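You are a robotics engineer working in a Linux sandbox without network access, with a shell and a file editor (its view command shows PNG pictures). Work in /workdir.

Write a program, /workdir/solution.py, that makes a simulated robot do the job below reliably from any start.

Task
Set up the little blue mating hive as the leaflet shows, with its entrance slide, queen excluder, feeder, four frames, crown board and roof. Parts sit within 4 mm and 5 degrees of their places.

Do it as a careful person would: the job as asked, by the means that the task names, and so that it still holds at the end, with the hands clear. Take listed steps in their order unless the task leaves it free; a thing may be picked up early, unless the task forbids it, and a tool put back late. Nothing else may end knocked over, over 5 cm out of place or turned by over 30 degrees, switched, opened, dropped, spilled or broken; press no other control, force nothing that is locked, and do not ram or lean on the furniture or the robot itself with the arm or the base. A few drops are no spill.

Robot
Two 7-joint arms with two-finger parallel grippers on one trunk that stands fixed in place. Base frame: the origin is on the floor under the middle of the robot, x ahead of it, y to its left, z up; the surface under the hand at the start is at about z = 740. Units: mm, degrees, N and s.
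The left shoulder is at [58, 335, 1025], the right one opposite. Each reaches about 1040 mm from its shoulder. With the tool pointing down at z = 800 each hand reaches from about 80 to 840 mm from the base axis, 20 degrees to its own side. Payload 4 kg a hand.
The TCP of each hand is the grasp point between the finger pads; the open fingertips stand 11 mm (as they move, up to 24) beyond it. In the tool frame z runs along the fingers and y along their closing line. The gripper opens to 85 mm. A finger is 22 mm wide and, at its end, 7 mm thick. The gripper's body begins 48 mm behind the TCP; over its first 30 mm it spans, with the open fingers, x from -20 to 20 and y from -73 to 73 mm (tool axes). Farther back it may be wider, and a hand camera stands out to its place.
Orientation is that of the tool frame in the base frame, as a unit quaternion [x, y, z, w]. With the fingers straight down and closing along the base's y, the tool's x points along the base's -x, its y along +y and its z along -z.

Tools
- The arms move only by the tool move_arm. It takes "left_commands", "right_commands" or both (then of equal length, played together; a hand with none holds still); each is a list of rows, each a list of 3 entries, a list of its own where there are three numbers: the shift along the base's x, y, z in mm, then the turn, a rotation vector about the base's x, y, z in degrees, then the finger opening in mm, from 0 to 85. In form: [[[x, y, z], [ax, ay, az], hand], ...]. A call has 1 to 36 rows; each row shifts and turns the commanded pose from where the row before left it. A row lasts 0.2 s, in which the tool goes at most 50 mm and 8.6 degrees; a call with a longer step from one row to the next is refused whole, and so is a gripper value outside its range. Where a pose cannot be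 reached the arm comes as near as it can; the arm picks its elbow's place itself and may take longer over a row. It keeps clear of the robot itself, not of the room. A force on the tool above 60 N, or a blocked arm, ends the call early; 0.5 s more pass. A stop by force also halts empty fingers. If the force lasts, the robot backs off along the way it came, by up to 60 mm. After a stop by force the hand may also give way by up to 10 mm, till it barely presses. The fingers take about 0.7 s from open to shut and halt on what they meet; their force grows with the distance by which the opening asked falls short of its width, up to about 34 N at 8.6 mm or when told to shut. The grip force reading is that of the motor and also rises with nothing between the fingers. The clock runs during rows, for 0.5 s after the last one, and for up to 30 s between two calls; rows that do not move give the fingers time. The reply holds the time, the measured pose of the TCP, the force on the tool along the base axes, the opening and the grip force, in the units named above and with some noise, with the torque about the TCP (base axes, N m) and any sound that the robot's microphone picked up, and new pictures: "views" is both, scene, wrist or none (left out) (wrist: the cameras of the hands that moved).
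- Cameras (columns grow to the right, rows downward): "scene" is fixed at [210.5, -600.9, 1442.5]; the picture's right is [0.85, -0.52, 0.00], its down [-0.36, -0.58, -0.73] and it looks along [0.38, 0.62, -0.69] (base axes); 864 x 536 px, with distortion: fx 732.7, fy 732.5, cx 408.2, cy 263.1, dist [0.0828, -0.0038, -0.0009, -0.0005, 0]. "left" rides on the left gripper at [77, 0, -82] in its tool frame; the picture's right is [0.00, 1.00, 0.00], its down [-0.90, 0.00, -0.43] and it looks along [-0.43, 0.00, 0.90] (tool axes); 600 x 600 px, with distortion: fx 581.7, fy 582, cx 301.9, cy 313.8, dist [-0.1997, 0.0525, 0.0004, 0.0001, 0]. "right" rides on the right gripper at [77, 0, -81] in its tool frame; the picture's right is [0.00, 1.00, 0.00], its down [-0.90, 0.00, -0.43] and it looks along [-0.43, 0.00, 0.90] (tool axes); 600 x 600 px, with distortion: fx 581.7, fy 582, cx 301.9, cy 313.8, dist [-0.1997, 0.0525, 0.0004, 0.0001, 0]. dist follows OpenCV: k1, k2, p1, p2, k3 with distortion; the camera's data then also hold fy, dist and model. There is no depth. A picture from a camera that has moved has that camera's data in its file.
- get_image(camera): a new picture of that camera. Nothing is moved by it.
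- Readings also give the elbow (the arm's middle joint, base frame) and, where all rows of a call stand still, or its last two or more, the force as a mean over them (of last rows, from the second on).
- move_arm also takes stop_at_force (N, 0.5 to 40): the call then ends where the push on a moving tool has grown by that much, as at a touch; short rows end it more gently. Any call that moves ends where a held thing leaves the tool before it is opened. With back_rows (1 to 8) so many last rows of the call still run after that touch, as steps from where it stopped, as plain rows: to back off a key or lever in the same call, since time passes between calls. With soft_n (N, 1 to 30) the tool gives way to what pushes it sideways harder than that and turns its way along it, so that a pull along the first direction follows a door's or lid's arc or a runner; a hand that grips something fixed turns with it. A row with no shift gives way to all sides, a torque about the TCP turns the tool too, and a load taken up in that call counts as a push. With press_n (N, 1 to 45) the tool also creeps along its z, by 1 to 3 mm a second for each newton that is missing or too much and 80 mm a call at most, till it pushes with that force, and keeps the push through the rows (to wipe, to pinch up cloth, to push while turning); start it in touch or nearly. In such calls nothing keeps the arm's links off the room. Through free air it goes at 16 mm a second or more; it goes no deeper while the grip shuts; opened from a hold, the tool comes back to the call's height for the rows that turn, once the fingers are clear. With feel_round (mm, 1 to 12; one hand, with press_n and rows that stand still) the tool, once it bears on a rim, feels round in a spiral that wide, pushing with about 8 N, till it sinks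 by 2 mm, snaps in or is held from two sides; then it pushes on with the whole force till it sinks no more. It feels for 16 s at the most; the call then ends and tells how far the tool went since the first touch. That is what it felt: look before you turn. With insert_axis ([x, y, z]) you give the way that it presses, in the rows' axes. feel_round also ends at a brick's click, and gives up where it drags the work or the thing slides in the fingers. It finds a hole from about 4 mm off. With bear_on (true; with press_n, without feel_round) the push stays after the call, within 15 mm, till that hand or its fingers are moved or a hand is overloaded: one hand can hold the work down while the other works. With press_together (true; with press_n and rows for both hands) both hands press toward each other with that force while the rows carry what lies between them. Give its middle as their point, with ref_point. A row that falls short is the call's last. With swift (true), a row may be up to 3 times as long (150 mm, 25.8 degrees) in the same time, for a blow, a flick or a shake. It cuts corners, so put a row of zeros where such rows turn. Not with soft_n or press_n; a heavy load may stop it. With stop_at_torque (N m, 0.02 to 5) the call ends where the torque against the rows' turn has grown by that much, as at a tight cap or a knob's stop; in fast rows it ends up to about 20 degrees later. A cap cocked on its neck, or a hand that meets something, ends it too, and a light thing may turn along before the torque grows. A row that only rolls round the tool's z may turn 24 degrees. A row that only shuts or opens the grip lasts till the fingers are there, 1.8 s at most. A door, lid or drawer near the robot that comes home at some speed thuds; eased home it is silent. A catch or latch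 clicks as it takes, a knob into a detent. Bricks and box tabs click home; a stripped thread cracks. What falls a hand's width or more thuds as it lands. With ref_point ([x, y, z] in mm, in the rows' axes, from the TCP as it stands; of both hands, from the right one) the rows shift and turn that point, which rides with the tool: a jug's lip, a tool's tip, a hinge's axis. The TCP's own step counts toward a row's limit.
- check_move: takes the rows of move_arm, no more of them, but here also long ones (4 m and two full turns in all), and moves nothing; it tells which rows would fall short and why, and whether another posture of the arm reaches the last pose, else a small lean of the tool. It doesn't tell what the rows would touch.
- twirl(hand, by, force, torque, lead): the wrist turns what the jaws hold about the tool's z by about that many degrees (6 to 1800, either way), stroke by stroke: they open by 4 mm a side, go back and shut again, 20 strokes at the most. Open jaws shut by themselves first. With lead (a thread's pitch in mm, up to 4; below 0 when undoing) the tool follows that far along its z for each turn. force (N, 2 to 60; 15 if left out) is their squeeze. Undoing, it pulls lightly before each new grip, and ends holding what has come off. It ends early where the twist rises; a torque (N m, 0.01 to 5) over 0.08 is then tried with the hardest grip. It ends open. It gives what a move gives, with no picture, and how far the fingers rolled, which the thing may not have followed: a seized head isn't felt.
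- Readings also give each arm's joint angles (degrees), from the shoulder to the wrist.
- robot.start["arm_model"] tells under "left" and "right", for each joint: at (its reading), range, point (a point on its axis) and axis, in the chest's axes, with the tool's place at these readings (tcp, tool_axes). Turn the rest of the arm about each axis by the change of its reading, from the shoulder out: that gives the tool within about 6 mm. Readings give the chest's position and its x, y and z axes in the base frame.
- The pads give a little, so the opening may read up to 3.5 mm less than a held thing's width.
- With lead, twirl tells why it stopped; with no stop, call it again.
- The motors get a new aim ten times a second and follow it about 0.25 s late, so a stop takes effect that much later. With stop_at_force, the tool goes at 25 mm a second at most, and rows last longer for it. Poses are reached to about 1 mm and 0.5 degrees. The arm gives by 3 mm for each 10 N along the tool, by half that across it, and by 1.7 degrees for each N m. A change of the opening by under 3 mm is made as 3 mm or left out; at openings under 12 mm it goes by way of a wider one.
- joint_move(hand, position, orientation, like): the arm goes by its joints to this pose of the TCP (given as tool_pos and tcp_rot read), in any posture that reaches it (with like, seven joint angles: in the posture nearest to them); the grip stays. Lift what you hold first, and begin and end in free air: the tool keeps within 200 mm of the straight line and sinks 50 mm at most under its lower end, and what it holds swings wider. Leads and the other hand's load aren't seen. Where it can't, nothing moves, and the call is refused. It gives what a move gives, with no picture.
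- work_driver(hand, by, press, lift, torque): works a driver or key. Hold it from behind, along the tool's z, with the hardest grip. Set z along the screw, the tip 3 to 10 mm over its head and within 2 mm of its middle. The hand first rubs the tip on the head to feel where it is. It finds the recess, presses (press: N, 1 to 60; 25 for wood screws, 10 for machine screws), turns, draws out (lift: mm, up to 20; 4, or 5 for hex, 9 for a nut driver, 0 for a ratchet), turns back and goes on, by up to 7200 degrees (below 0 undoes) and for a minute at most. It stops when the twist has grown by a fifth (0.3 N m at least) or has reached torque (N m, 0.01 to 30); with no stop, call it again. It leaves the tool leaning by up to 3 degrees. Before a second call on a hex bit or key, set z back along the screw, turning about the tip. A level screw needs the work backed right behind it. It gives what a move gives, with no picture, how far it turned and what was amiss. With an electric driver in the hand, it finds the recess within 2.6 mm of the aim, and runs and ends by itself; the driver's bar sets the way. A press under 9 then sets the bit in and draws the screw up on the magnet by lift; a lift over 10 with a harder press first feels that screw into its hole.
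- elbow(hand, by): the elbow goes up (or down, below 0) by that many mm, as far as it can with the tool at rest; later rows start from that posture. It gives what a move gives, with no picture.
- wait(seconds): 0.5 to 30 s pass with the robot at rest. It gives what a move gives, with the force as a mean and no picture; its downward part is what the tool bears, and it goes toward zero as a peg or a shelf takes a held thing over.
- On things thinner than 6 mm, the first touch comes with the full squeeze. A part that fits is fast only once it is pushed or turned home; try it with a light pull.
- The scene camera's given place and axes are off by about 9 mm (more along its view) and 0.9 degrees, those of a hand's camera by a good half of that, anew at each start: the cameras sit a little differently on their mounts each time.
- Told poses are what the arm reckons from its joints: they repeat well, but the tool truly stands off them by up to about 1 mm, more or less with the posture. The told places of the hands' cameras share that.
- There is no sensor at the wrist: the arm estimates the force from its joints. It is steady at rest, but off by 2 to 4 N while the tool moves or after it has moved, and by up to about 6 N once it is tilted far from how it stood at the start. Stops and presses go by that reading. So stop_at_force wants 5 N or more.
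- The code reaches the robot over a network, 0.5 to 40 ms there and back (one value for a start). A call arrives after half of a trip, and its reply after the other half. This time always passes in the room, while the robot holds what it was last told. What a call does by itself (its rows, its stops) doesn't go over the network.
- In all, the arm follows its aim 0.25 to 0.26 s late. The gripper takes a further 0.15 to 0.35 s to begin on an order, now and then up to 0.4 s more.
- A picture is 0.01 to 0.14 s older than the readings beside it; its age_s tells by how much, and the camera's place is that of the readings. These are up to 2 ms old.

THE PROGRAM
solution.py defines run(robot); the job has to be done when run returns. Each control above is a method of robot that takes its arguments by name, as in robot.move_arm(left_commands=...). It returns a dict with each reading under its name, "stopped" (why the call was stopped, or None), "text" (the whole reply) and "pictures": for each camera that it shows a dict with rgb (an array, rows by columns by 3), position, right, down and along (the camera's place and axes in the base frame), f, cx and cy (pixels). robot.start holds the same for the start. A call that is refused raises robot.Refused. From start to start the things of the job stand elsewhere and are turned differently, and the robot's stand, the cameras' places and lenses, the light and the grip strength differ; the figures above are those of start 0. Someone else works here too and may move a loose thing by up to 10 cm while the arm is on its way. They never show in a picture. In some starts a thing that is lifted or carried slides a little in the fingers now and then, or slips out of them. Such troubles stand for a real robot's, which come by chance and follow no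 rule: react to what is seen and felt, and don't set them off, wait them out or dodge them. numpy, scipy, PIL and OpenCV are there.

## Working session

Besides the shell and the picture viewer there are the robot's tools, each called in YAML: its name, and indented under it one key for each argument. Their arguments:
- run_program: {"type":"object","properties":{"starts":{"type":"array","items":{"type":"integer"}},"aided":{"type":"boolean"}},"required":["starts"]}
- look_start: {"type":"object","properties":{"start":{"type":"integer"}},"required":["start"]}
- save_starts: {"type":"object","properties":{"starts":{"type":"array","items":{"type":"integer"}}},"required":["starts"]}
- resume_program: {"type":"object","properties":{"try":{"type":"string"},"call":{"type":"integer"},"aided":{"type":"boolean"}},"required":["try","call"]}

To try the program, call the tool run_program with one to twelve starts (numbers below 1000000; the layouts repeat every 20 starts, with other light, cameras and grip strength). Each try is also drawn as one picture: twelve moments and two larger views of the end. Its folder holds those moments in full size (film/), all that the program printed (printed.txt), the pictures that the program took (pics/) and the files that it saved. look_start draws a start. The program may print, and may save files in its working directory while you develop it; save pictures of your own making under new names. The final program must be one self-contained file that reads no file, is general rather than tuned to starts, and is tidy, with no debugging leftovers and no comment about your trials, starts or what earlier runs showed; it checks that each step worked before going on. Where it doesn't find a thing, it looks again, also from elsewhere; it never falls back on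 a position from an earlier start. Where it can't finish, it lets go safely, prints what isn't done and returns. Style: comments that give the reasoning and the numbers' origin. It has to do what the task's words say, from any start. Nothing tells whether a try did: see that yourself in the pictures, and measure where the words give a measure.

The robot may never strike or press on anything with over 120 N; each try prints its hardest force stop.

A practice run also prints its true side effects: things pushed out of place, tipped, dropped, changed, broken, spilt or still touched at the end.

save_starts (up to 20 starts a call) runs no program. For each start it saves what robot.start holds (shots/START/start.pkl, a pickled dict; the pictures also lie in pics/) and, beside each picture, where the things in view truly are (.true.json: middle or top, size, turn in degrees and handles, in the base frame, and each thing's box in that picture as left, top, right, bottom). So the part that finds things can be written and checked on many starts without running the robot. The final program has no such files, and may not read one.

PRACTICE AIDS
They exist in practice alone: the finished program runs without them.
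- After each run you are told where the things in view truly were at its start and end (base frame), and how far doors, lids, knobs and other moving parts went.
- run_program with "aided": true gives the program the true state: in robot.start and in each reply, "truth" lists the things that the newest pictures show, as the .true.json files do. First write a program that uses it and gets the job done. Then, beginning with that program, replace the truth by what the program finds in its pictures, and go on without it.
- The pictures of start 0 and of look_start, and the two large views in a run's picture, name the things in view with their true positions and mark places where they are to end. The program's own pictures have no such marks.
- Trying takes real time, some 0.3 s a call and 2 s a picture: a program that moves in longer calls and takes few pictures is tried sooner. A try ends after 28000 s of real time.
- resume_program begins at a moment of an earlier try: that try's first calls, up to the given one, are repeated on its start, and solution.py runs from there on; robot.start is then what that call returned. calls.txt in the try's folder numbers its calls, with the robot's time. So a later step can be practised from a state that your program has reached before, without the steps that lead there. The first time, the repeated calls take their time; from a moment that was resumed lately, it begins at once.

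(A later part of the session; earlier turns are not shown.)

run_program:
  starts: [0,1,2,7,8,10,13,16,17]
  aided: true

```text
start 0: the program ran to its end; ended at 95 s after 48 calls; force stops 0; side effects: none; picture: runs/009_start0/film.png
truly, at the start (base frame, mm): mating hive middle [614.0, 82.0, 801.0], turned 98.0 degrees; entrance slide middle [524.0, -292.0, 752.0], turned -16.0 degrees; queen excluder middle [625.0, -321.0, 796.0], turned -88.0 degrees; fondant feeder middle [468.0, -94.0, 796.0], turned -174.0 degrees; foundation frame middle [616.0, -110.0, 792.0], turned -88.0 degrees; foundation frame middle [618.0, -160.0, 792.0], turned -88.0 degrees; foundation frame middle [620.0, -209.0, 792.0], turned -88.0 degrees; foundation frame middle [622.0, -259.0, 792.0], turned -88.0 degrees; crown board middle [449.0, 395.0, 759.0], turned -93.0 degrees; hive roof middle [606.0, 386.0, 781.0], turned -93.0 degrees; mating hive parts board middle [534.0, 390.0, 744.0], turned -93.0 degrees; mating hive fittings board middle [556.0, -217.0, 758.0], turned -88.0 degrees
truly, at the end (base frame, mm): mating hive middle [614.0, 82.0, 801.0], turned 98.0 degrees; entrance slide middle [524.0, -292.0, 752.0], turned -16.0 degrees; queen excluder middle [625.0, -321.0, 796.0], turned -88.0 degrees; fondant feeder middle [468.0, -94.0, 796.0], turned -174.0 degrees; foundation frame middle [616.0, -110.0, 792.0], turned -88.0 degrees; foundation frame middle [618.0, -160.0, 792.0], turned -88.0 degrees; foundation frame middle [620.0, -209.0, 792.0], turned -88.0 degrees; foundation frame middle [622.0, -259.0, 792.0], turned -88.0 degrees; crown board middle [449.0, 395.0, 759.0], turned -93.0 degrees; hive roof middle [606.0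, 386.0, 781.0], turned -93.0 degrees; mating hive parts board middle [534.0, 390.0, 744.0], turned -93.0 degrees; mating hive leaflet middle [873.0, -20.0, 873.0], turned -94.0 degrees; mating hive fittings board middle [556.0, -217.0, 758.0], turned -88.0 degrees

start 1: the program ran to its end; ended at 97 s after 50 calls; force stops 0; side effects: none; picture: runs/009_start1/film.png
truly, at the start (base frame, mm): mating hive middle [581.0, 148.0, 801.0], turned 98.0 degrees; entrance slide middle [431.0, -289.0, 747.0], turned -79.0 degrees; queen excluder middle [623.0, -286.0, 796.0], turned -88.0 degrees; fondant feeder middle [491.0, -98.0, 796.0], turned -151.0 degrees; foundation frame middle [618.0, -75.0, 792.0], turned -88.0 degrees; foundation frame middle [619.0, -125.0, 792.0], turned -88.0 degrees; foundation frame middle [620.0, -175.0, 792.0], turned -88.0 degrees; foundation frame middle [622.0, -225.0, 792.0], turned -88.0 degrees; crown board middle [456.0, 448.0, 759.0], turned -95.0 degrees; hive roof middle [613.0, 434.0, 781.0], turned -95.0 degrees; mating hive fittings board middle [556.0, -182.0, 758.0], turned -88.0 degrees; mating hive parts board middle [541.0, 441.0, 744.0], turned -95.0 degrees
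truly, at the end (base frame, mm): mating hive middle [581.0, 148.0, 801.0], turned 98.0 degrees; entrance slide middle [431.0, -289.0, 747.0], turned -79.0 degrees; queen excluder middle [623.0, -286.0, 796.0], turned -88.0 degrees; fondant feeder middle [491.0, -98.0, 796.0], turned -151.0 degrees; foundation frame middle [618.0, -75.0, 792.0], turned -88.0 degrees; foundation frame middle [619.0, -125.0, 792.0], turned -88.0 degrees; foundation frame middle [620.0, -175.0, 792.0], turned -88.0 degrees; foundation frame middle [622.0, -225.0, 792.0], turned -88.0 degrees; crown board middle [456.0, 448.0, 759.0], turned -95.0 degrees; hive roof middle [613.0, 434.0, 781.0], turned -95.0 degrees; mating hive parts board middle [541.0, 441.0, 744.0], turned -95.0 degrees; mating hive leaflet middle [876.0, 215.0, 873.0], turned -92.0 degrees; mating hive fittings board middle [556.0, -182.0, 758.0], turned -88.0 degrees

start 2: the program ran to its end; ended at 96 s after 50 calls; force stops 0; side effects: none; picture: runs/009_start2/film.png
truly, at the start (base frame, mm): mating hive middle [596.0, -29.0, 801.0], turned -95.0 degrees; entrance slide middle [402.0, -334.0, 761.0], turned -56.0 degrees; queen excluder middle [551.0, -422.0, 796.0], turned -91.0 degrees; fondant feeder middle [418.0, -254.0, 796.0], turned -91.0 degrees; foundation frame middle [554.0, -211.0, 792.0], turned -91.0 degrees; foundation frame middle [553.0, -261.0, 792.0], turned -91.0 degrees; foundation frame middle [553.0, -311.0, 792.0], turned -91.0 degrees; foundation frame middle [552.0, -361.0, 792.0], turned -91.0 degrees; crown board middle [396.0, 243.0, 759.0], turned -88.0 degrees; hive roof middle [553.0, 247.0, 781.0], turned -88.0 degrees; mating hive parts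 board middle [481.0, 245.0, 744.0], turned -88.0 degrees; mating hive fittings board middle [488.0, -315.0, 758.0], turned -91.0 degrees
truly, at the end (base frame, mm): mating hive middle [596.0, -29.0, 801.0], turned -95.0 degrees; entrance slide middle [402.0, -334.0, 761.0], turned -56.0 degrees; queen excluder middle [551.0, -422.0, 796.0], turned -91.0 degrees; fondant feeder middle [418.0, -254.0, 796.0], turned -91.0 degrees; foundation frame middle [554.0, -211.0, 792.0], turned -91.0 degrees; foundation frame middle [553.0, -261.0, 792.0], turned -91.0 degrees; foundation frame middle [553.0, -311.0, 792.0], turned -91.0 degrees; foundation frame middle [552.0, -361.0, 792.0], turned -91.0 degrees; crown board middle [396.0, 243.0, 759.0], turned -88.0 degrees; hive roof middle [553.0, 247.0, 781.0], turned -88.0 degrees; mating hive leaflet middle [814.0, -43.0, 873.0], turned -84.0 degrees; mating hive parts board middle [481.0, 245.0, 744.0], turned -88.0 degrees; mating hive fittings board middle [488.0, -315.0, 758.0], turned -91.0 degrees

start 7: the program ran to its end; ended at 103 s after 50 calls; force stops 0; side effects: none; picture: runs/009_start7/film.png
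truly, at the start (base frame, mm): mating hive middle [513.0, 28.0, 801.0], turned -133.0 degrees; entrance slide middle [441.0, -312.0, 761.0], turned -26.0 degrees; queen excluder middle [609.0, -364.0, 796.0], turned -86.0 degrees; fondant feeder middle [497.0, -219.0, 796.0], turned 13.0 degrees; foundation frame middle [597.0, -155.0, 792.0], turned -86.0 degrees; foundation frame middle [600.0, -205.0, 792.0], turned -86.0 degrees; foundation frame middle [603.0, -255.0, 792.0], turned -86.0 degrees; foundation frame middle [606.0, -305.0, 792.0], turned -86.0 degrees; crown board middle [465.0, 346.0, 759.0], turned -100.0 degrees; hive roof middle [619.0, 319.0, 781.0], turned -100.0 degrees; mating hive fittings board middle [538.0, -264.0, 758.0], turned -86.0 degrees; mating hive parts board middle [548.0, 331.0, 744.0], turned -100.0 degrees
truly, at the end (base frame, mm): mating hive middle [513.0, 28.0, 801.0], turned -133.0 degrees; entrance slide middle [441.0, -312.0, 761.0], turned -26.0 degrees; queen excluder middle [609.0, -364.0, 796.0], turned -86.0 degrees; fondant feeder middle [497.0, -219.0, 796.0], turned 13.0 degrees; foundation frame middle [597.0, -155.0, 792.0], turned -86.0 degrees; foundation frame middle [600.0, -205.0, 792.0], turned -86.0 degrees; foundation frame middle [603.0, -255.0, 792.0], turned -86.0 degrees; foundation frame middle [606.0, -305.0, 792.0], turned -86.0 degrees; crown board middle [465.0, 346.0, 759.0], turned -100.0 degrees; hive roof middle [619.0, 319.0, 781.0], turned -100.0 degrees; mating hive parts board middle [548.0, 331.0, 744.0], turned -100.0 degrees; mating hive fittings board middle [538.0, -264.0, 758.0], turned -86.0 degrees; mating hive leaflet middle [879.0, 37.0, 873.0], turned -101.0 degrees

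start 8: the program ran to its end; ended at 94 s after 48 calls; force stops 0; side effects: none; picture: runs/009_start8/film.png
truly, at the start (base frame, mm): mating hive middle [666.0, 86.0, 801.0], turned -17.0 degrees; entrance slide middle [487.0, -305.0, 752.0], turned 94.0 degrees; queen excluder middle [637.0, -303.0, 796.0], turned -95.0 degrees; fondant feeder middle [537.0, -133.0, 796.0], turned 53.0 degrees; foundation frame middle [654.0, -93.0, 792.0], turned -95.0 degrees; foundation frame middle [650.0, -142.0, 792.0], turned -95.0 degrees; foundation frame middle [646.0, -192.0, 792.0], turned -95.0 degrees; foundation frame middle [642.0, -242.0, 792.0], turned -95.0 degrees; crown board middle [498.0, 373.0, 759.0], turned -87.0 degrees; hive roof middle [655.0, 381.0, 781.0], turned -87.0 degrees; mating hive fittings board middle [581.0, -192.0, 758.0], turned -95.0 degrees; mating hive parts board middle [583.0, 377.0, 744.0], turned -87.0 degrees
truly, at the end (base frame, mm): mating hive middle [666.0, 86.0, 801.0], turned -17.0 degrees; entrance slide middle [487.0, -305.0, 752.0], turned 94.0 degrees; queen excluder middle [637.0, -303.0, 796.0], turned -95.0 degrees; fondant feeder middle [537.0, -133.0, 796.0], turned 53.0 degrees; foundation frame middle [654.0, -93.0, 792.0], turned -95.0 degrees; foundation frame middle [650.0, -142.0, 792.0], turned -95.0 degrees; foundation frame middle [646.0, -192.0, 792.0], turned -95.0 degrees; foundation frame middle [642.0, -242.0, 792.0], turned -95.0 degrees; crown board middle [498.0, 373.0, 759.0], turned -87.0 degrees; hive roof middle [655.0, 381.0, 781.0], turned -87.0 degrees; mating hive parts board middle [583.0, 377.0, 744.0], turned -87.0 degrees; mating hive leaflet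 middle [908.0, 39.0, 873.0], turned -89.0 degrees; mating hive fittings board middle [581.0, -192.0, 758.0], turned -95.0 degrees

start 10: the program ran to its end; ended at 97 s after 50 calls; force stops 0; side effects: none; picture: runs/009_start10/film.png
truly, at the start (base frame, mm): mating hive middle [592.0, -39.0, 801.0], turned -96.0 degrees; entrance slide middle [624.0, -463.0, 749.0], turned -166.0 degrees; queen excluder middle [723.0, -421.0, 796.0], turned -88.0 degrees; fondant feeder middle [565.0, -256.0, 796.0], turned -51.0 degrees; foundation frame middle [715.0, -210.0, 792.0], turned -88.0 degrees; foundation frame middle [717.0, -260.0, 792.0], turned -88.0 degrees; foundation frame middle [719.0, -310.0, 792.0], turned -88.0 degrees; foundation frame middle [721.0, -360.0, 792.0], turned -88.0 degrees; crown board middle [562.0, 248.0, 759.0], turned -84.0 degrees; hive roof middle [718.0, 264.0, 781.0], turned -84.0 degrees; mating hive fittings board middle [654.0, -318.0, 758.0], turned -88.0 degrees; mating hive parts board middle [647.0, 257.0, 744.0], turned -84.0 degrees
truly, at the end (base frame, mm): mating hive middle [592.0, -39.0, 801.0], turned -96.0 degrees; entrance slide middle [624.0, -463.0, 749.0], turned -166.0 degrees; queen excluder middle [723.0, -421.0, 796.0], turned -88.0 degrees; fondant feeder middle [565.0, -256.0, 796.0], turned -51.0 degrees; foundation frame middle [715.0, -210.0, 792.0], turned -88.0 degrees; foundation frame middle [717.0, -260.0, 792.0], turned -88.0 degrees; foundation frame middle [719.0, -310.0, 792.0], turned -88.0 degrees; foundation frame middle [721.0, -360.0, 792.0], turned -88.0 degrees; crown board middle [562.0, 248.0, 759.0], turned -84.0 degrees; hive roof middle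 [718.0, 264.0, 781.0], turned -84.0 degrees; mating hive parts board middle [647.0, 257.0, 744.0], turned -84.0 degrees; mating hive fittings board middle [654.0, -318.0, 758.0], turned -88.0 degrees

start 13: the program ran to its end; ended at 104 s after 48 calls; force stops 0; side effects: none; picture: runs/009_start13/film.png
truly, at the start (base frame, mm): mating hive middle [543.0, 48.0, 801.0], turned -171.0 degrees; entrance slide middle [496.0, -300.0, 752.0], turned -48.0 degrees; queen excluder middle [588.0, -329.0, 796.0], turned -94.0 degrees; fondant feeder middle [500.0, -126.0, 796.0], turned -165.0 degrees; foundation frame middle [603.0, -118.0, 792.0], turned -94.0 degrees; foundation frame middle [599.0, -168.0, 792.0], turned -94.0 degrees; foundation frame middle [596.0, -218.0, 792.0], turned -94.0 degrees; foundation frame middle [592.0, -268.0, 792.0], turned -94.0 degrees; crown board middle [463.0, 366.0, 759.0], turned -88.0 degrees; hive roof middle [682.0, 334.0, 779.0], turned -86.0 degrees; mating hive parts board middle [548.0, 370.0, 744.0], turned -88.0 degrees; mating hive fittings board middle [530.0, -218.0, 758.0], turned -94.0 degrees; mating hive leaflet middle [878.0, 93.0, 873.0], turned -92.0 degrees
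truly, at the end (base frame, mm): mating hive middle [543.0, 48.0, 801.0], turned -171.0 degrees; entrance slide middle [496.0, -300.0, 752.0], turned -48.0 degrees; queen excluder middle [588.0, -329.0, 796.0], turned -94.0 degrees; fondant feeder middle [500.0, -126.0, 796.0], turned -165.0 degrees; foundation frame middle [603.0, -118.0, 792.0], turned -94.0 degrees; foundation frame middle [599.0, -168.0, 792.0], turned -94.0 degrees; foundation frame middle [596.0, -218.0, 792.0], turned -94.0 degrees; foundation frame middle [592.0, -268.0, 792.0], turned -94.0 degrees; hive roof middle [682.0, 334.0, 779.0], turned -86.0 degrees; mating hive parts board middle [548.0, 370.0, 744.0], turned -88.0 degrees; mating hive leaflet middle [878.0, 93.0, 873.0], turned -92.0 degrees; mating hive fittings board middle [530.0, -218.0, 758.0], turned -94.0 degrees

start 16: the program ran to its end; ended at 100 s after 48 calls; force stops 0; side effects: none; picture: runs/009_start16/film.png
truly, at the start (base frame, mm): mating hive middle [424.0, 38.0, 801.0], turned 53.0 degrees; entrance slide middle [415.0, -384.0, 750.0], turned 169.0 degrees; queen excluder middle [510.0, -371.0, 796.0], turned -90.0 degrees; fondant feeder middle [386.0, -211.0, 796.0], turned -19.0 degrees; foundation frame middle [510.0, -160.0, 792.0], turned -90.0 degrees; foundation frame middle [510.0, -210.0, 792.0], turned -90.0 degrees; foundation frame middle [510.0, -260.0, 792.0], turned -90.0 degrees; foundation frame middle [510.0, -310.0, 792.0], turned -90.0 degrees; crown board middle [346.0, 311.0, 759.0], turned 73.0 degrees; hive roof middle [517.0, 325.0, 781.0], turned -90.0 degrees; mating hive fittings board middle [445.0, -265.0, 758.0], turned -90.0 degrees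; mating hive parts board middle [445.0, 325.0, 744.0], turned -90.0 degrees; mating hive leaflet middle [761.0, 83.0, 873.0], turned -91.0 degrees
truly, at the end (base frame, mm): mating hive middle [424.0, 38.0, 801.0], turned 53.0 degrees; entrance slide middle [415.0, -384.0, 750.0], turned 169.0 degrees; queen excluder middle [510.0, -371.0, 796.0], turned -90.0 degrees; fondant feeder middle [386.0, -211.0, 796.0], turned -19.0 degrees; foundation frame middle [510.0, -160.0, 792.0], turned -90.0 degrees; foundation frame middle [510.0, -210.0, 792.0], turned -90.0 degrees; foundation frame middle [510.0, -260.0, 792.0], turned -90.0 degrees; foundation frame middle [510.0, -310.0, 792.0], turned -90.0 degrees; crown board middle [346.0, 311.0, 759.0], turned 73.0 degrees; hive roof middle [517.0, 325.0, 781.0], turned -90.0 degrees; mating hive parts board middle [445.0, 325.0, 744.0], turned -90.0 degrees; mating hive fittings board middle [445.0, -265.0, 758.0], turned -90.0 degrees; mating hive leaflet middle [761.0, 83.0, 873.0], turned -91.0 degrees

start 17: the program ran to its end; ended at 96 s after 50 calls; force stops 0; side effects: none; picture: runs/009_start17/film.png
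truly, at the start (base frame, mm): mating hive middle [439.0, 86.0, 801.0], turned -95.0 degrees; entrance slide middle [350.0, -275.0, 769.0], turned -45.0 degrees; queen excluder middle [480.0, -324.0, 796.0], turned -89.0 degrees; fondant feeder middle [352.0, -101.0, 796.0], turned -63.0 degrees; foundation frame middle [477.0, -113.0, 792.0], turned -89.0 degrees; foundation frame middle [478.0, -163.0, 792.0], turned -89.0 degrees; foundation frame middle [478.0, -213.0, 792.0], turned -89.0 degrees; foundation frame middle [479.0, -263.0, 792.0], turned -89.0 degrees; crown board middle [364.0, 387.0, 759.0], turned -89.0 degrees; hive roof middle [521.0, 391.0, 781.0], turned -89.0 degrees; mating hive fittings board middle [413.0, -219.0, 758.0], turned -89.0 degrees; mating hive parts board middle [449.0, 389.0, 744.0], turned -89.0 degrees
truly, at the end (base frame, mm): mating hive middle [439.0, 86.0, 801.0], turned -95.0 degrees; entrance slide middle [350.0, -275.0, 769.0], turned -45.0 degrees; queen excluder middle [480.0, -324.0, 796.0], turned -89.0 degrees; fondant feeder middle [352.0, -101.0, 796.0], turned -63.0 degrees; foundation frame middle [477.0, -113.0, 792.0], turned -89.0 degrees; foundation frame middle [478.0, -163.0, 792.0], turned -89.0 degrees; foundation frame middle [478.0, -213.0, 792.0], turned -89.0 degrees; foundation frame middle [479.0, -263.0, 792.0], turned -89.0 degrees; crown board middle [364.0, 387.0, 759.0], turned -89.0 degrees; hive roof middle [521.0, 391.0, 781.0], turned -89.0 degrees; mating hive parts board middle [449.0, 389.0, 744.0], turned -89.0 degrees; mating hive fittings board middle [413.0, -219.0, 758.0], turned -89.0 degrees
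```

```bash
cd /workdir && ls && ls src dev runs | head -100 && wc -l src/* && cat src/a_base.py
```

```text
__pycache__
dev
pics
runs
shots
solution.py
src
start0
tmp
dev:
__pycache__
build.sh
g0.py
g1.py
g2.py
g3.py
g4.py
harness.py
harness_end.py
m_survey.py
sheet.py
xlib.py

runs:
002_start1
003_start6
004_start6
005_start6
006_start6
007_start6
008_start6
009_start0
009_start1
009_start10
009_start13
009_start16
009_start17
009_start2
009_start7
009_start8

src:
a_base.py
b_shapes.py
c_view.py
d_arm.py
  103 src/a_base.py
  139 src/b_shapes.py
  314 src/c_view.py
  169 src/d_arm.py
  725 total
"""Set up the blue mating hive: slide, excluder, feeder, four frames, crown board, roof.

Units are mm, degrees and N. A pose is a 4 x 4 matrix, in the base frame unless said otherwise.
"""
import itertools

import cv2
import numpy as np
from numpy.linalg import inv, norm
from scipy.spatial.transform import Rotation

TABLE = 740.0           # height of the table top, from the robot's data sheet
BOARD = TABLE + 8.0     # the two boards that carry the parts are 8 mm thick
X, Y, Z = np.eye(3)


class Trouble(Exception):
    """A step did not work; the caller may look again and retry."""


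# ---------------------------------------------------------------- geometry

def unit(v):
    return np.asarray(v, float) / norm(v)


def make_pose(rotation=np.eye(3), place=(0, 0, 0)):
    pose = np.eye(4)
    pose[:3, :3], pose[:3, 3] = rotation, place
    return pose


def shift(*step):
    return make_pose(place=np.ravel(step))


def turn(axis, angle):
    return make_pose(Rotation.from_rotvec(unit(axis) * angle, degrees=True).as_matrix())


def flat(x, y, z, yaw):
    return shift(x, y, z) @ turn(Z, yaw)


def nudge(six):
    """The pose change given by a shift and a rotation vector."""
    return make_pose(cv2.Rodrigues(np.radians(np.asarray(six[3:], float)))[0], six[:3])


def rotation_vector(pose):
    return Rotation.from_matrix(pose[:3, :3]).as_rotvec(degrees=True)


def apply(pose, points):
    return np.asarray(points, float) @ pose[:3, :3].T + pose[:3, 3]


def gap(a, b):
    """Distance and angle between two poses."""
    return norm(a[:3, 3] - b[:3, 3]), norm(rotation_vector(inv(a) @ b))


def between(a, b, part):
    """The pose that lies this part of the way from a to b."""
    step = nudge(np.r_[0, 0, 0, part * rotation_vector(inv(a) @ b)])
    return make_pose((a @ step)[:3, :3], a[:3, 3] + part * (b[:3, 3] - a[:3, 3]))


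def yaw_of(pose):
    return np.degrees(np.arctan2(pose[1, 0], pose[0, 0]))


def lean_of(pose):
    return np.degrees(np.arccos(np.clip(pose[2, 2], -1, 1)))


def wrap(angle):
    return (angle + 180) % 360 - 180


def tool_pose(place, along, camera_side):
    """The tool at a place, with its fingers pointing along and its camera toward camera_side."""
    z = unit(along)
    y = unit(np.cross(z, camera_side))
    return make_pose(np.column_stack([np.cross(y, z), y, z]), place)


def box_distance(points, boxes):
    """Signed distance of each point from the nearest box; boxes is (n, 3 axes, low and high)."""
    d = np.maximum(boxes[:, :, 0] - points[..., None, :], points[..., None, :] - boxes[:, :, 1])
    return (norm(np.maximum(d, 0), axis=-1) + np.minimum(d.max(-1), 0)).min(-1)


def hidden(eye, points, boxes, skin=0.4):
    """Which points are hidden from the eye. The boxes shrink by skin, so their own edges show."""
    ray = points - eye
    ray = 1 / np.where(np.abs(ray) < 1e-6, 1e-6, ray)
    blocked = np.zeros(ray.shape[:-1], bool)
    for box in boxes:
        a, b = (box[:, 0] + skin - eye) * ray, (box[:, 1] - skin - eye) * ray
        enter, leave = np.minimum(a, b).max(-1), np.maximum(a, b).min(-1)
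        blocked |= (enter < leave) & (enter < 1) & (leave > 0)
    return blocked
```

```bash
cd /workdir && cat src/b_shapes.py
```

```text
# ---------------------------------------------------------------- the things

class Shape:
    """A rigid thing: boxes (x0, x1, y0, y1, z0, z1, colour) and the edges that show well.

    The origin is under the middle of the thing as it stands in the hive. All sizes were
    measured by fitting these models to calibrated pictures from the hand cameras.
    """

    def __init__(self, name, boxes, edges=(), spacing=8.0):
        self.name = name
        self.boxes = np.array([box[:6] for box in boxes], float).reshape(-1, 3, 2)
        self.corners = np.array([c for box in self.boxes for c in itertools.product(*box)])
        self.middle = (self.corners.min(0) + self.corners.max(0)) / 2
        points, ways = [], []
        for a, b in np.array(edges, float):
            count = max(2, int(norm(b - a) / 3))
            points += list(np.linspace(a, b, count + 2)[1:-1])
            ways += [unit(b - a)] * count
        self.edge_points, self.edge_ways = np.array(points), np.array(ways)
        skin, colours = [], []
        for box, (*_, colour) in zip(self.boxes, boxes):
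            cells = [np.linspace(lo, hi, 2 * int(np.ceil((hi - lo) / spacing)) + 1)[1::2]
                     for lo, hi in box]
            for axis, side in itertools.product(range(3), range(2)):
                face = list(itertools.product(*cells[:axis], [box[axis, side]], *cells[axis + 1:]))
                outside = np.array(face) + np.eye(3)[axis] * (side - 0.5)
                face = np.array(face)[box_distance(outside, self.boxes) > 0]
                skin += list(face)
                colours += [colour] * len(face)
        self.skin, self.colours = np.array(skin), np.array(colours)


def ring(a, b, z, corner=0.0):
    """The sides of the level rectangle +-a by +-b, without its rounded corners."""
    return ([((corner - a, s * b, z), (a - corner, s * b, z)) for s in (-1, 1)]
            + [((s * a, corner - b, z), (s * a, b - corner, z)) for s in (-1, 1)])


def posts(a, b, low, high):
    return [((s * a, t * b, low), (s * a, t * b, high)) for s in (-1, 1) for t in (-1, 1)]


def chain(*points):
    return list(zip(points, points[1:]))


def circle(x, radius, z, sides):
    angles = np.linspace(0, 2 * np.pi, sides + 1)
    return chain(*[(x + radius * np.cos(a), radius * np.sin(a), z) for a in angles])


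def moved(edges, step):
    return list(np.array(edges, float) + step)


# Hive: x runs toward the feeder's end, the entrance is in the wall at -y.
RIM = 112.0
NOTCHES = (17.0, -14.0, -45.0, -76.0)
HIVE = Shape('hive', [
    (-108, 108, -56, -55, 0, RIM - 1, 'blue'), (-108, 108, 55, 56, 0, RIM - 1, 'blue'),
    (-108, -107, -56, 56, 0, RIM - 1, 'blue'), (107, 108, -56, 56, 0, RIM - 1, 'blue'),
    (-108, 108, -55.9, -44, 0, RIM, 'wood'), (-108, 108, 44, 55.9, 0, RIM, 'wood'),
    (-107.9, -96, -55, 55, 0, RIM, 'wood'), (96, 107.9, -55, 55, 0, RIM, 'wood'),
    (-96, 96, -44, 44, 0, 12, 'wood'), (-80, -10, -78, -56, 0, 12, 'yellow'),
    (-70, -60, -62, -56, 12, 52, ''), (-30, -20, -62, -56, 12, 52, '')],
    ring(108, 56, RIM) + posts(108, 56, 10, RIM)
    + [((x, -44, RIM), (x, 44, RIM)) for x in (-96, 96)]
    + [((48, y, RIM), (96, y, RIM)) for y in (-44, 44)]
    + [((x, y, 20), (x, y, 105)) for x in (34.3, 46.3) for y in (-39, 39)]
    + chain((-80, -56, 12), (-80, -78, 12), (-10, -78, 12), (-10, -56, 12)), spacing=16)

# Slide: a 2.5 mm plate with clipped lower corners; the red tab points to -y.
SLIDE = Shape('entrance slide', [
    (-20, 20, -1.25, 1.25, 0, 70, 'grey'), (-7, 7, -20.75, -1.25, 55, 70, 'red')],
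    [edge for y in (-1.25, 1.25) for edge in
     chain((-20, y, 3), (-20, y, 70), (20, y, 70), (20, y, 3)) + [((-17, y, 0), (17, y, 0))]]
    + moved(ring(7, 9.75, 55, 1) + ring(7, 9.75, 70, 1), (0, -11, 0))
    + [((x, -20.75, 56), (x, -20.75, 69)) for x in (-7, 7)], spacing=6)

EXCLUDER = Shape('queen excluder', [(-1.5, 1.5, -43, 43, 0, 97, 'yellow')],
                 ring(1.5, 43, 97) + ring(1.5, 43, 0) + posts(1.5, 43, 0, 97))

# Feeder: a slightly tapered tub with a 10 mm bar across its mouth.
FEEDER = Shape('feeder', [
    (-23, -21, -39, 39, 0, 96, 'green'), (21, 23, -39, 39, 0, 96, 'green'),
    (-20, 20, -42, -40, 0, 96, 'green'), (-20, 20, 40, 42, 0, 96, 'green'),
    (-21, 21, -5, 5, 82, 95.5, 'green'), (-21, 21, -40, 40, 0, 40, '')],
    ring(23.3, 42.2, 96, 5) + ring(20.8, 39.7, 96, 5) + ring(22.6, 41.6, 1, 5)
    + [((-19, y, 95.5), (19, y, 95.5)) for y in (-5, 5)])

FRAME = Shape('frame', [
    (-8, 8, -50, 50, 80, 89, 'wood'), (-6, 6, -38, -31, 0, 80, 'wood'),
    (-6, 6, 31, 38, 0, 80, 'wood'), (-6, 6, -31, 31, 0, 6, 'wood'),
    (-1, 1, -31, 31, 6, 80, 'wood')],
    ring(8, 50, 89, 1) + ring(8, 50, 80, 1) + posts(6, 38, 2, 78) + ring(6, 38, 0, 1))

CROWN = Shape('crown board', [
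    (-108, 108, -56, 56, 0, 6, 'wood'), (-10, 10, -10, 10, 6, 23, 'wood')],
    ring(108, 56, 6) + ring(108, 56, 0) + circle(0, 11, 22, 12)
    + circle(-101, 3.8, 6, 6) + circle(101, 3.8, 6, 6), spacing=16)

ROOF = Shape('roof', [
    (-122, 122, -70, 70, 43, 46, 'grey'), (-118, 118, -66, 66, 0, 43, 'blue'),
    (-40, 40, -10, 10, 46, 66, 'wood')],
    ring(122, 70, 45.5) + ring(118, 66, 0) + posts(118, 66, 1, 42) + ring(39.5, 9.6, 66, 2),
    spacing=16)

# The boards lie with their x along the row of frames. The fittings board carries the slide's
# stand and the racks of the frames and the excluder.
PARTS_BOARD = Shape('parts board', [(-140, 140, -145, 145, 0, 8, 'grey')],
                    ring(140, 145, 8), spacing=40)
RACKS = (-105.0, -55.0, -5.0, 45.0)
FITTINGS_BOARD = Shape('fittings board', [
    (-140, 140, -145, 145, 0, 8, 'grey'), (45, 95, -83, -67, 8, 36, 'grey'),
    (96, 114, 38, 92, 8, 30, '')] + [(x - 12, x + 12, 38, 92, 8, 26, '') for x in RACKS],
    ring(140, 145, 8) + moved(ring(24.7, 7.8, 36), (70, -75, 0)), spacing=40)


def fingertip(opening):
    """How far the fingertips stand beyond the TCP; they swing forward as they shut."""
    return float(np.interp(opening, (0, 15, 30, 45, 60, 72, 85),
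                           (23.5, 23.8, 23.2, 21.5, 18.7, 15.5, 11)))


def gripper_boxes(opening):
    """The hand in its tool frame: pads, finger links, body, camera and wrist."""
    half, tip = opening / 2, fingertip(opening)
    boxes = [(-20, 20, -45, 45, -80, -48), (-40, 40, -45, 45, -150, -80),
             (40, 100, -25, 25, -125, -68), (-48, 100, -48, 48, -230, -150),
             (-48, 48, -48, 48, -350, -230)]
    for x, y0, y1, z0, z1 in ((11, half, half + 7, tip - 38, tip),
                              (11, half + 7, half + 12, tip - 36, tip - 8),
                              (14, half + 1, half + 18, tip - 48, tip - 35),
                              (20, half * 0.6, half * 0.7 + 43, -80, tip - 43)):
        boxes += [(-x, x, y0, y1, z0, z1), (-x, x, -y1, -y0, z0, z1)]
    return np.array(boxes, float).reshape(-1, 3, 2)
```

```bash
cd /workdir && cat src/c_view.py
```

```text
# ---------------------------------------------------------------- pictures

# Hue ranges (degrees) and least saturation of the paints, after white balance.
PAINTS = {'red': (-20, 10, 0.45), 'wood': (12, 46, 0.24), 'yellow': (40, 66, 0.40),
          'green': (85, 165, 0.28), 'blue': (192, 240, 0.42)}
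WAYS = 8    # edge directions are told apart in this many steps


def sample(image, pixels):
    grid = pixels.astype(np.float32)
    return cv2.remap(image, grid[..., 0], grid[..., 1], cv2.INTER_LINEAR)


class View:
    """A picture from a hand's camera, with the hand's pose at that moment."""

    def __init__(self, picture, arm):
        self.arm, self.tool, self.opening = arm, arm.pose, arm.opening
        axes = np.column_stack([picture['right'], picture['down'], picture['along']])
        self.told = make_pose(Rotation.from_matrix(axes).as_matrix(), picture['position'])
        self.correction = np.eye(4)     # set where the view is tied to the hive
        self.focal = np.array([picture['f'], picture.get('fy', picture['f'])])
        self.centre = np.array([picture['cx'], picture['cy']])
        self.dist = np.array(picture.get('dist', np.zeros(5)), float)
        self.size = np.array(picture['rgb'].shape[1::-1])
        self.rgb = cv2.GaussianBlur(picture['rgb'].astype(np.float32) / 255, (0, 0), 0.8)
        lab = cv2.cvtColor(self.rgb, cv2.COLOR_RGB2Lab)
        self.gx, self.gy = cv2.Sobel(lab, -1, 1, 0) / 8, cv2.Sobel(lab, -1, 0, 1) / 8
        self.paints = self.find_paints()
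        self.maps = {}

    @property
    def camera(self):
        return self.correction @ self.told @ self.arm.mount_error

    def find_paints(self):
        """A mask for each paint. Table and boards are grey, which gives the white balance."""
        hsv = cv2.cvtColor(self.rgb, cv2.COLOR_RGB2HSV)
        grey = (hsv[..., 1] < 0.24) & (hsv[..., 2] > 0.25) & (hsv[..., 2] < 0.95)
        if grey.mean() > 0.2:
            self.arm.whites.append(np.median(self.rgb[grey], axis=0))
        white = np.median(self.arm.whites, axis=0) if self.arm.whites else np.ones(3, np.float32)
        hue, saturation, value = cv2.split(
            cv2.cvtColor(self.rgb * (white.mean() / white), cv2.COLOR_RGB2HSV))
        masks = {name: ((hue - low) % 360 <= high - low) & (saturation > least) & (value > 0.1)
                 for name, (low, high, least) in PAINTS.items()}
        masks['grey'] = (saturation < 0.4) & (value > 0.1)
        return masks

    def pixels(self, points):
        """Where points given in the camera's frame appear."""
        k1, k2, p1, p2, k3 = self.dist.tolist()
        depth = np.maximum(points[..., 2], 1)
        x, y = points[..., 0] / depth, points[..., 1] / depth
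        r = np.minimum(x * x + y * y, 1.0)
        radial = 1 + r * (k1 + r * (k2 + r * k3))
        return np.stack([x * radial + 2 * p1 * x * y + p2 * (r + 2 * x * x),
                         y * radial + 2 * p2 * x * y + p1 * (r + 2 * y * y)],
                        -1) * self.focal + self.centre

    def project(self, points):
        return self.pixels(apply(inv(self.camera), points))

    def on_level(self, pixels, height):
        """The points at this height that the pixels show."""
        plain = (np.asarray(pixels, float).reshape(-1, 1, 2) - self.centre) / self.focal
        flat_ = cv2.undistortPoints(plain, np.eye(3), self.dist)[:, 0]
        camera = self.camera
        rays = np.c_[flat_, np.ones(len(flat_))] @ camera[:3, :3].T
        return camera[:3, 3] + rays * ((height - camera[2, 3]) / np.minimum(rays[:, 2:], -1e-3))

    def shows(self, pixels, border=6):
        return ((pixels > border) & (pixels < self.size - border)).all(-1)

    def blocked(self, points, blockers):
        """Which points are hidden by this hand's fingers or by the (boxes, pose) blockers."""
        out = np.zeros(points.shape[:-1], bool)
        eye = self.camera[:3, 3]
        fingers = (gripper_boxes(self.opening)[5:], self.correction @ self.tool)
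        for boxes, pose in [fingers, *blockers]:
            back = inv(pose)
            out |= hidden(apply(back, eye), apply(back, points), boxes, skin=-0.7)
        return out

    def evidence(self, blur):
        """Maps from -1 to 1: nearness of an edge for each direction, then each paint."""
        if blur not in self.maps:
            xx, yy, xy = (cv2.GaussianBlur((a * b).sum(-1), (0, 0), 1.0) for a, b in
                          ((self.gx, self.gx), (self.gy, self.gy), (self.gx, self.gy)))
            angle = 0.5 * np.arctan2(2 * xy, xx - yy)
            strength = 100 * np.sqrt(np.hypot(xx - yy, 2 * xy))
            lines = cv2.Canny((strength * np.cos(angle)).astype(np.int16),
                              (strength * np.sin(angle)).astype(np.int16), 70, 150, L2gradient=True)
            maps = []
            for way in range(WAYS):
                alike = (lines > 0) & (np.abs(np.sin(angle - way * np.pi / WAYS)) < 0.33)
                distance = cv2.distanceTransform((~alike).astype(np.uint8), cv2.DIST_L2, 3)
                maps.append(np.exp(-0.5 * np.minimum(distance / blur, 6) ** 2))
            maps += [cv2.GaussianBlur(mask.astype(np.float32), (0, 0), blur / 2)
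                     for mask in self.paints.values()]
            maps = 2 * np.array(maps + [maps[0] * 0 + 0.5], np.float16) - 1
            maps[:, [0, -1], :] = maps[:, :, [0, -1]] = 0   # outside the picture nothing is known
            self.maps[blur] = maps
        return self.maps[blur]

    def find_edges(self, pixels, normals, reach):
        """Offset along each normal to the likeliest colour edge, and that edge's strength."""
        steps = np.arange(-reach - 1, reach + 1.1, 0.5)
        line = pixels[:, None] + steps[:, None] * normals[:, None]
        across = (normals[:, ::-1] * (1, -1))[:, None]
        slope = sum(sample(self.gx, line + k * across) * normals[:, 0, None, None]
                    + sample(self.gy, line + k * across) * normals[:, 1, None, None]
                    for k in (-2, 0, 2)) / 3
        slope = cv2.GaussianBlur(norm(slope, axis=2), (5, 1), 1.0)
        left, mid, right = slope[:, :-2], slope[:, 1:-1], slope[:, 2:]
        merit = (((mid >= left) & (mid > right)) * np.sqrt(np.minimum(mid, 8))
                 * np.exp(-1.5 * (steps[1:-1] / reach) ** 2))
        best = np.arange(len(pixels)), merit.argmax(1)
        left, mid, right = left[best], mid[best], right[best]
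        offset = steps[1:-1][best[1]] + 0.25 * (left - right) / np.minimum(left - 2 * mid + right, -1e-6)
        return offset, mid * (merit[best] > 0)


# ---------------------------------------------------------------- fitting a shape to pictures

# How far (mm, degrees) a pose may stray from its first guess, along and about its own axes.
STANDING = (20, 20, 1.0, 0.3, 0.3, 10)
FREE = (10, 10, 10, 10, 10, 10)


def match_edges(view, shape, pose, blockers, reach):
    """The shape's visible edge points, each with the nearest edge in the picture."""
    points = apply(pose, shape.edge_points)
    pixels = view.project(points)
    ways = view.project(points + shape.edge_ways @ pose[:3, :3].T) - pixels
    length = norm(ways, axis=1)
    seen = (view.shows(pixels) & (length > 0.25) & ~view.blocked(points, blockers)
            & ~hidden(apply(inv(pose), view.camera[:3, 3]), shape.edge_points, shape.boxes))
    if not seen.any():
        return np.zeros((0, 3)), np.zeros((0, 2)), np.zeros((0, 2)), np.zeros(0), np.zeros(0)
    normals = (ways[seen] / length[seen, None])[:, ::-1] * (1, -1)
    offset, strength = view.find_edges(pixels[seen], normals, reach)
    weight = np.minimum(strength / 3, 1) * (strength > 0.6)
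    return shape.edge_points[seen], pixels[seen] + offset[:, None] * normals, normals, weight, offset


def solve(misfit, x, stray, scale):
    """One robust Gauss-Newton step that also keeps x within about stray of zero."""
    now = misfit(x)
    slope = np.column_stack([(misfit(x + 0.01 * e) - now) / 0.01 for e in np.eye(len(x))])
    # Neighbouring edge points share their errors, so about ten count as one.
    prior = 3.0 / np.square(stray)
    step = np.zeros(len(x))
    for _ in range(5):
        weighted = slope.T / (1 + ((now + slope @ step) / scale) ** 2)
        step = -np.linalg.solve(weighted @ slope + np.diag(prior), weighted @ now + prior * x)
    return x + step


def edge_misfit(view, camera, pose, match):
    points, found, normals, weight, _ = match
    return weight * ((view.pixels(apply(inv(camera) @ pose, points)) - found) * normals).sum(1)


def refine(shape, views, pose, stray=STANDING, blockers=(), reaches=(9, 6, 4, 3, 2), pivot=None):
    """The pose near the given one at which the shape's edges fit the pictures best."""
    pivot = shift(shape.middle if pivot is None else pivot)
    x = np.zeros(6)

    def posed(six):
        return pose @ pivot @ nudge(six) @ inv(pivot)

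    for reach in reaches:
        matches = [(v, v.camera, match_edges(v, shape, posed(x), blockers, reach)) for v in views]
        x = solve(lambda six: np.concatenate([edge_misfit(v, camera, posed(six), match)
                                              for v, camera, match in matches]),
                  x, stray, reach / 4)
    return posed(x)


def support(shape, views, pose, blockers=()):
    """How well the pictures bear a pose out: shares of edge points and of paint that agree."""
    edges, paint = [], []
    for view in views:
        *_, weight, offset = match_edges(view, shape, pose, blockers, 4)
        edges += list((weight > 0) & (np.abs(offset) < 1.7))
        points = apply(pose, shape.skin)
        pixels = view.project(points)
        seen = (view.shows(pixels) & ~view.blocked(points, blockers) & (shape.colours != '')
                & ~hidden(apply(inv(pose), view.camera[:3, 3]), shape.skin, shape.boxes, 0.1))
        paint += [view.paints[colour][v, u] for colour, (u, v) in
                  zip(shape.colours[seen], np.rint(pixels[seen]).astype(int))]
    # The added counts keep a shape that is nearly out of sight from passing.
    return sum(edges) / (len(edges) + 8), sum(paint) / (len(paint) + 1)


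def calibrate(arm, views, hive):
    """Fit the camera's true place on the hand together with the hive's pose.

    The views are rolled against each other, so the two cannot be traded for one another.
    """
    x = np.zeros(12)
    stray = np.r_[6, 6, 6, 1, 1, 1, STANDING]
    for reach in (22, 16, 11, 8, 5, 4, 3, 2):
        arm.mount_error = nudge(x[:6])
        matches = [(v, match_edges(v, HIVE, hive @ nudge(x[6:]), (), reach)) for v in views]
        x = solve(lambda p: np.concatenate([
            edge_misfit(v, v.told @ nudge(p[:6]), hive @ nudge(p[6:]), match)
            for v, match in matches]), x, stray, reach / 4)
    arm.mount_error = nudge(x[:6])
    return hive @ nudge(x[6:])


# ---------------------------------------------------------------- searching for a shape

def likeness(shape, views, rotations, places, blur, blockers=(), count=60):
    """Score each of n rotations at each of its k places (n, k, 3) by edges and paint."""
    pick = np.random.default_rng(0).permutation
    edge, skin = pick(len(shape.edge_points))[:2 * count], pick(len(shape.skin))[:2 * count]
    local = np.r_[shape.edge_points[edge], shape.skin[skin]]
    is_edge = np.arange(len(local)) < len(edge)
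    turned = local @ rotations.transpose(0, 2, 1)
    ways = shape.edge_ways[edge] @ rotations.transpose(0, 2, 1)
    middle = places.mean(1)
    total = np.zeros(places.shape[:2])
    for view in views:
        maps, back = view.evidence(blur), inv(view.camera)
        names = list(view.paints) + ['']
        # What is hidden and how edges run hardly changes over the places of one rotation.
        eye = np.einsum('nij,ni->nj', rotations, view.camera[:3, 3] - middle)
        points = turned + middle[:, None]
        seen = ~hidden(eye[:, None], local, shape.boxes, 0.1) & ~view.blocked(points, blockers)
        run = view.project(points[:, is_edge] + ways) - view.project(points[:, is_edge])
        channel = np.zeros(seen.shape, int)
        channel[:, is_edge] = np.rint(np.arctan2(run[..., 0], -run[..., 1]) * WAYS / np.pi) % WAYS
        channel[:, ~is_edge] = [WAYS + names.index(colour) for colour in shape.colours[skin]]
        weight = seen * np.where(is_edge, 1 / len(edge), 1 / len(skin))
        offsets = (turned @ back[:3, :3].T).astype(np.float32)
        origins = apply(back, places).astype(np.float32)
        batch = max(1, 200000 // (places.shape[1] * len(local)))
        for i in range(0, len(rotations), batch):
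            part = slice(i, i + batch)
            pixels = view.pixels(origins[part, :, None] + offsets[part, None])
            u, v = np.moveaxis(np.clip(pixels + 0.5, 0, view.size - 1).astype(int), -1, 0)
            total[part] += (maps[channel[part, None], v, u] * weight[part, None]).sum(-1)
    return total / len(views)


def distinct(shape, poses, count):
    """The first poses that differ from each other."""
    kept = []
    for pose in poses:
        if len(kept) < count and all(
                norm(apply(pose, shape.middle) - apply(other, shape.middle)) > 12
                or gap(pose, other)[1] > 20 for other in kept):
            kept.append(pose)
    return kept


def climb(shape, views, poses, spread, blockers=()):
    """Improve rough poses by random steps that shrink; spread is (x, y, z, about x, y, z)."""
    random = np.random.default_rng(0)
    poses, tries = np.array(poses), 40
    for size, blur in ((1, 6), (1, 6), (0.7, 6), (0.6, 3), (0.4, 3), (0.3, 3), (0.2, 3)):
        steps = random.normal(size=(len(poses), tries, 6)) * spread * size
        steps[:, 0] = 0
        middles = (poses[:, :3, :3] @ shape.middle + poses[:, :3, 3])[:, None] + steps[..., :3]
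        rotations = Rotation.from_rotvec(steps[..., 3:].reshape(-1, 3), degrees=True).as_matrix()
        rotations = rotations @ np.repeat(poses[:, :3, :3], tries, axis=0)
        places = middles.reshape(-1, 3) - rotations @ shape.middle
        score = likeness(shape, views, rotations, places[:, None], blur, blockers).reshape(-1, tries)
        best = np.arange(len(poses)) * tries + score.argmax(1)
        poses[:, :3, :3], poses[:, :3, 3] = rotations[best], places[best]
    return list(poses[np.argsort(-score.max(1))])


def search(shape, views, rests, centre, radius, blockers=(), count=6):
    """Poses of a shape that lies in one of the rests within radius of centre, the best first.

    Each comes with its support. The shape's highest painted spot near its middle is tried on
    all pixels of that paint, at all headings.
    """
    rough = []
    for rest in rests:
        skin = apply(rest, shape.skin)
        spot = np.argmax(skin[:, 2] - 0.02 * norm(skin - apply(rest, shape.middle), axis=1))
        cells = [np.zeros((0, 2))]
        for view in views:
            pixels = np.argwhere(view.paints[shape.colours[spot]][::2, ::2])[:, ::-1] * 2
            if len(pixels):
                cells.append(np.rint(view.on_level(pixels, skin[spot, 2])[:, :2] / 5) * 5)
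        cells = np.unique(np.concatenate(cells), axis=0)
        span = norm((skin[spot] - apply(rest, shape.middle))[:2])
        cells = cells[norm(cells - centre[:2], axis=1) < radius + span]
        turns = np.array([(turn(Z, yaw) @ rest)[:3] for yaw in range(0, 360, 5)])
        lift = turns[:, :, :3] @ shape.skin[spot]
        tiles = np.floor(cells / 60)
        for tile in np.unique(tiles, axis=0):
            spots = cells[(tiles == tile).all(1)]
            places = np.c_[spots, np.full(len(spots), skin[spot, 2])] - lift[:, None]
            score = likeness(shape, views, turns[:, :, :3], places, 6, blockers)
            for i in np.argsort(-score.max(1))[:8]:
                rough.append((score[i].max(), make_pose(turns[i, :, :3], places[i, score[i].argmax()])))
    rough = distinct(shape, [pose for _, pose in sorted(rough, key=lambda r: -r[0])], 3 * count)
    if not rough:
        return []
    found = []
    for pose in distinct(shape, climb(shape, views, rough, (3, 3, 0, 0, 0, 3), blockers), count):
        stray = STANDING if lean_of(pose) < 5 else (5, 5, 5, 3, 3, 3)
        pose = refine(shape, views, pose, stray, blockers, (6, 4, 3, 2))
        found.append((pose, support(shape, views, pose, blockers)))
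    return sorted(found, key=lambda f: -sum(f[1]))
```

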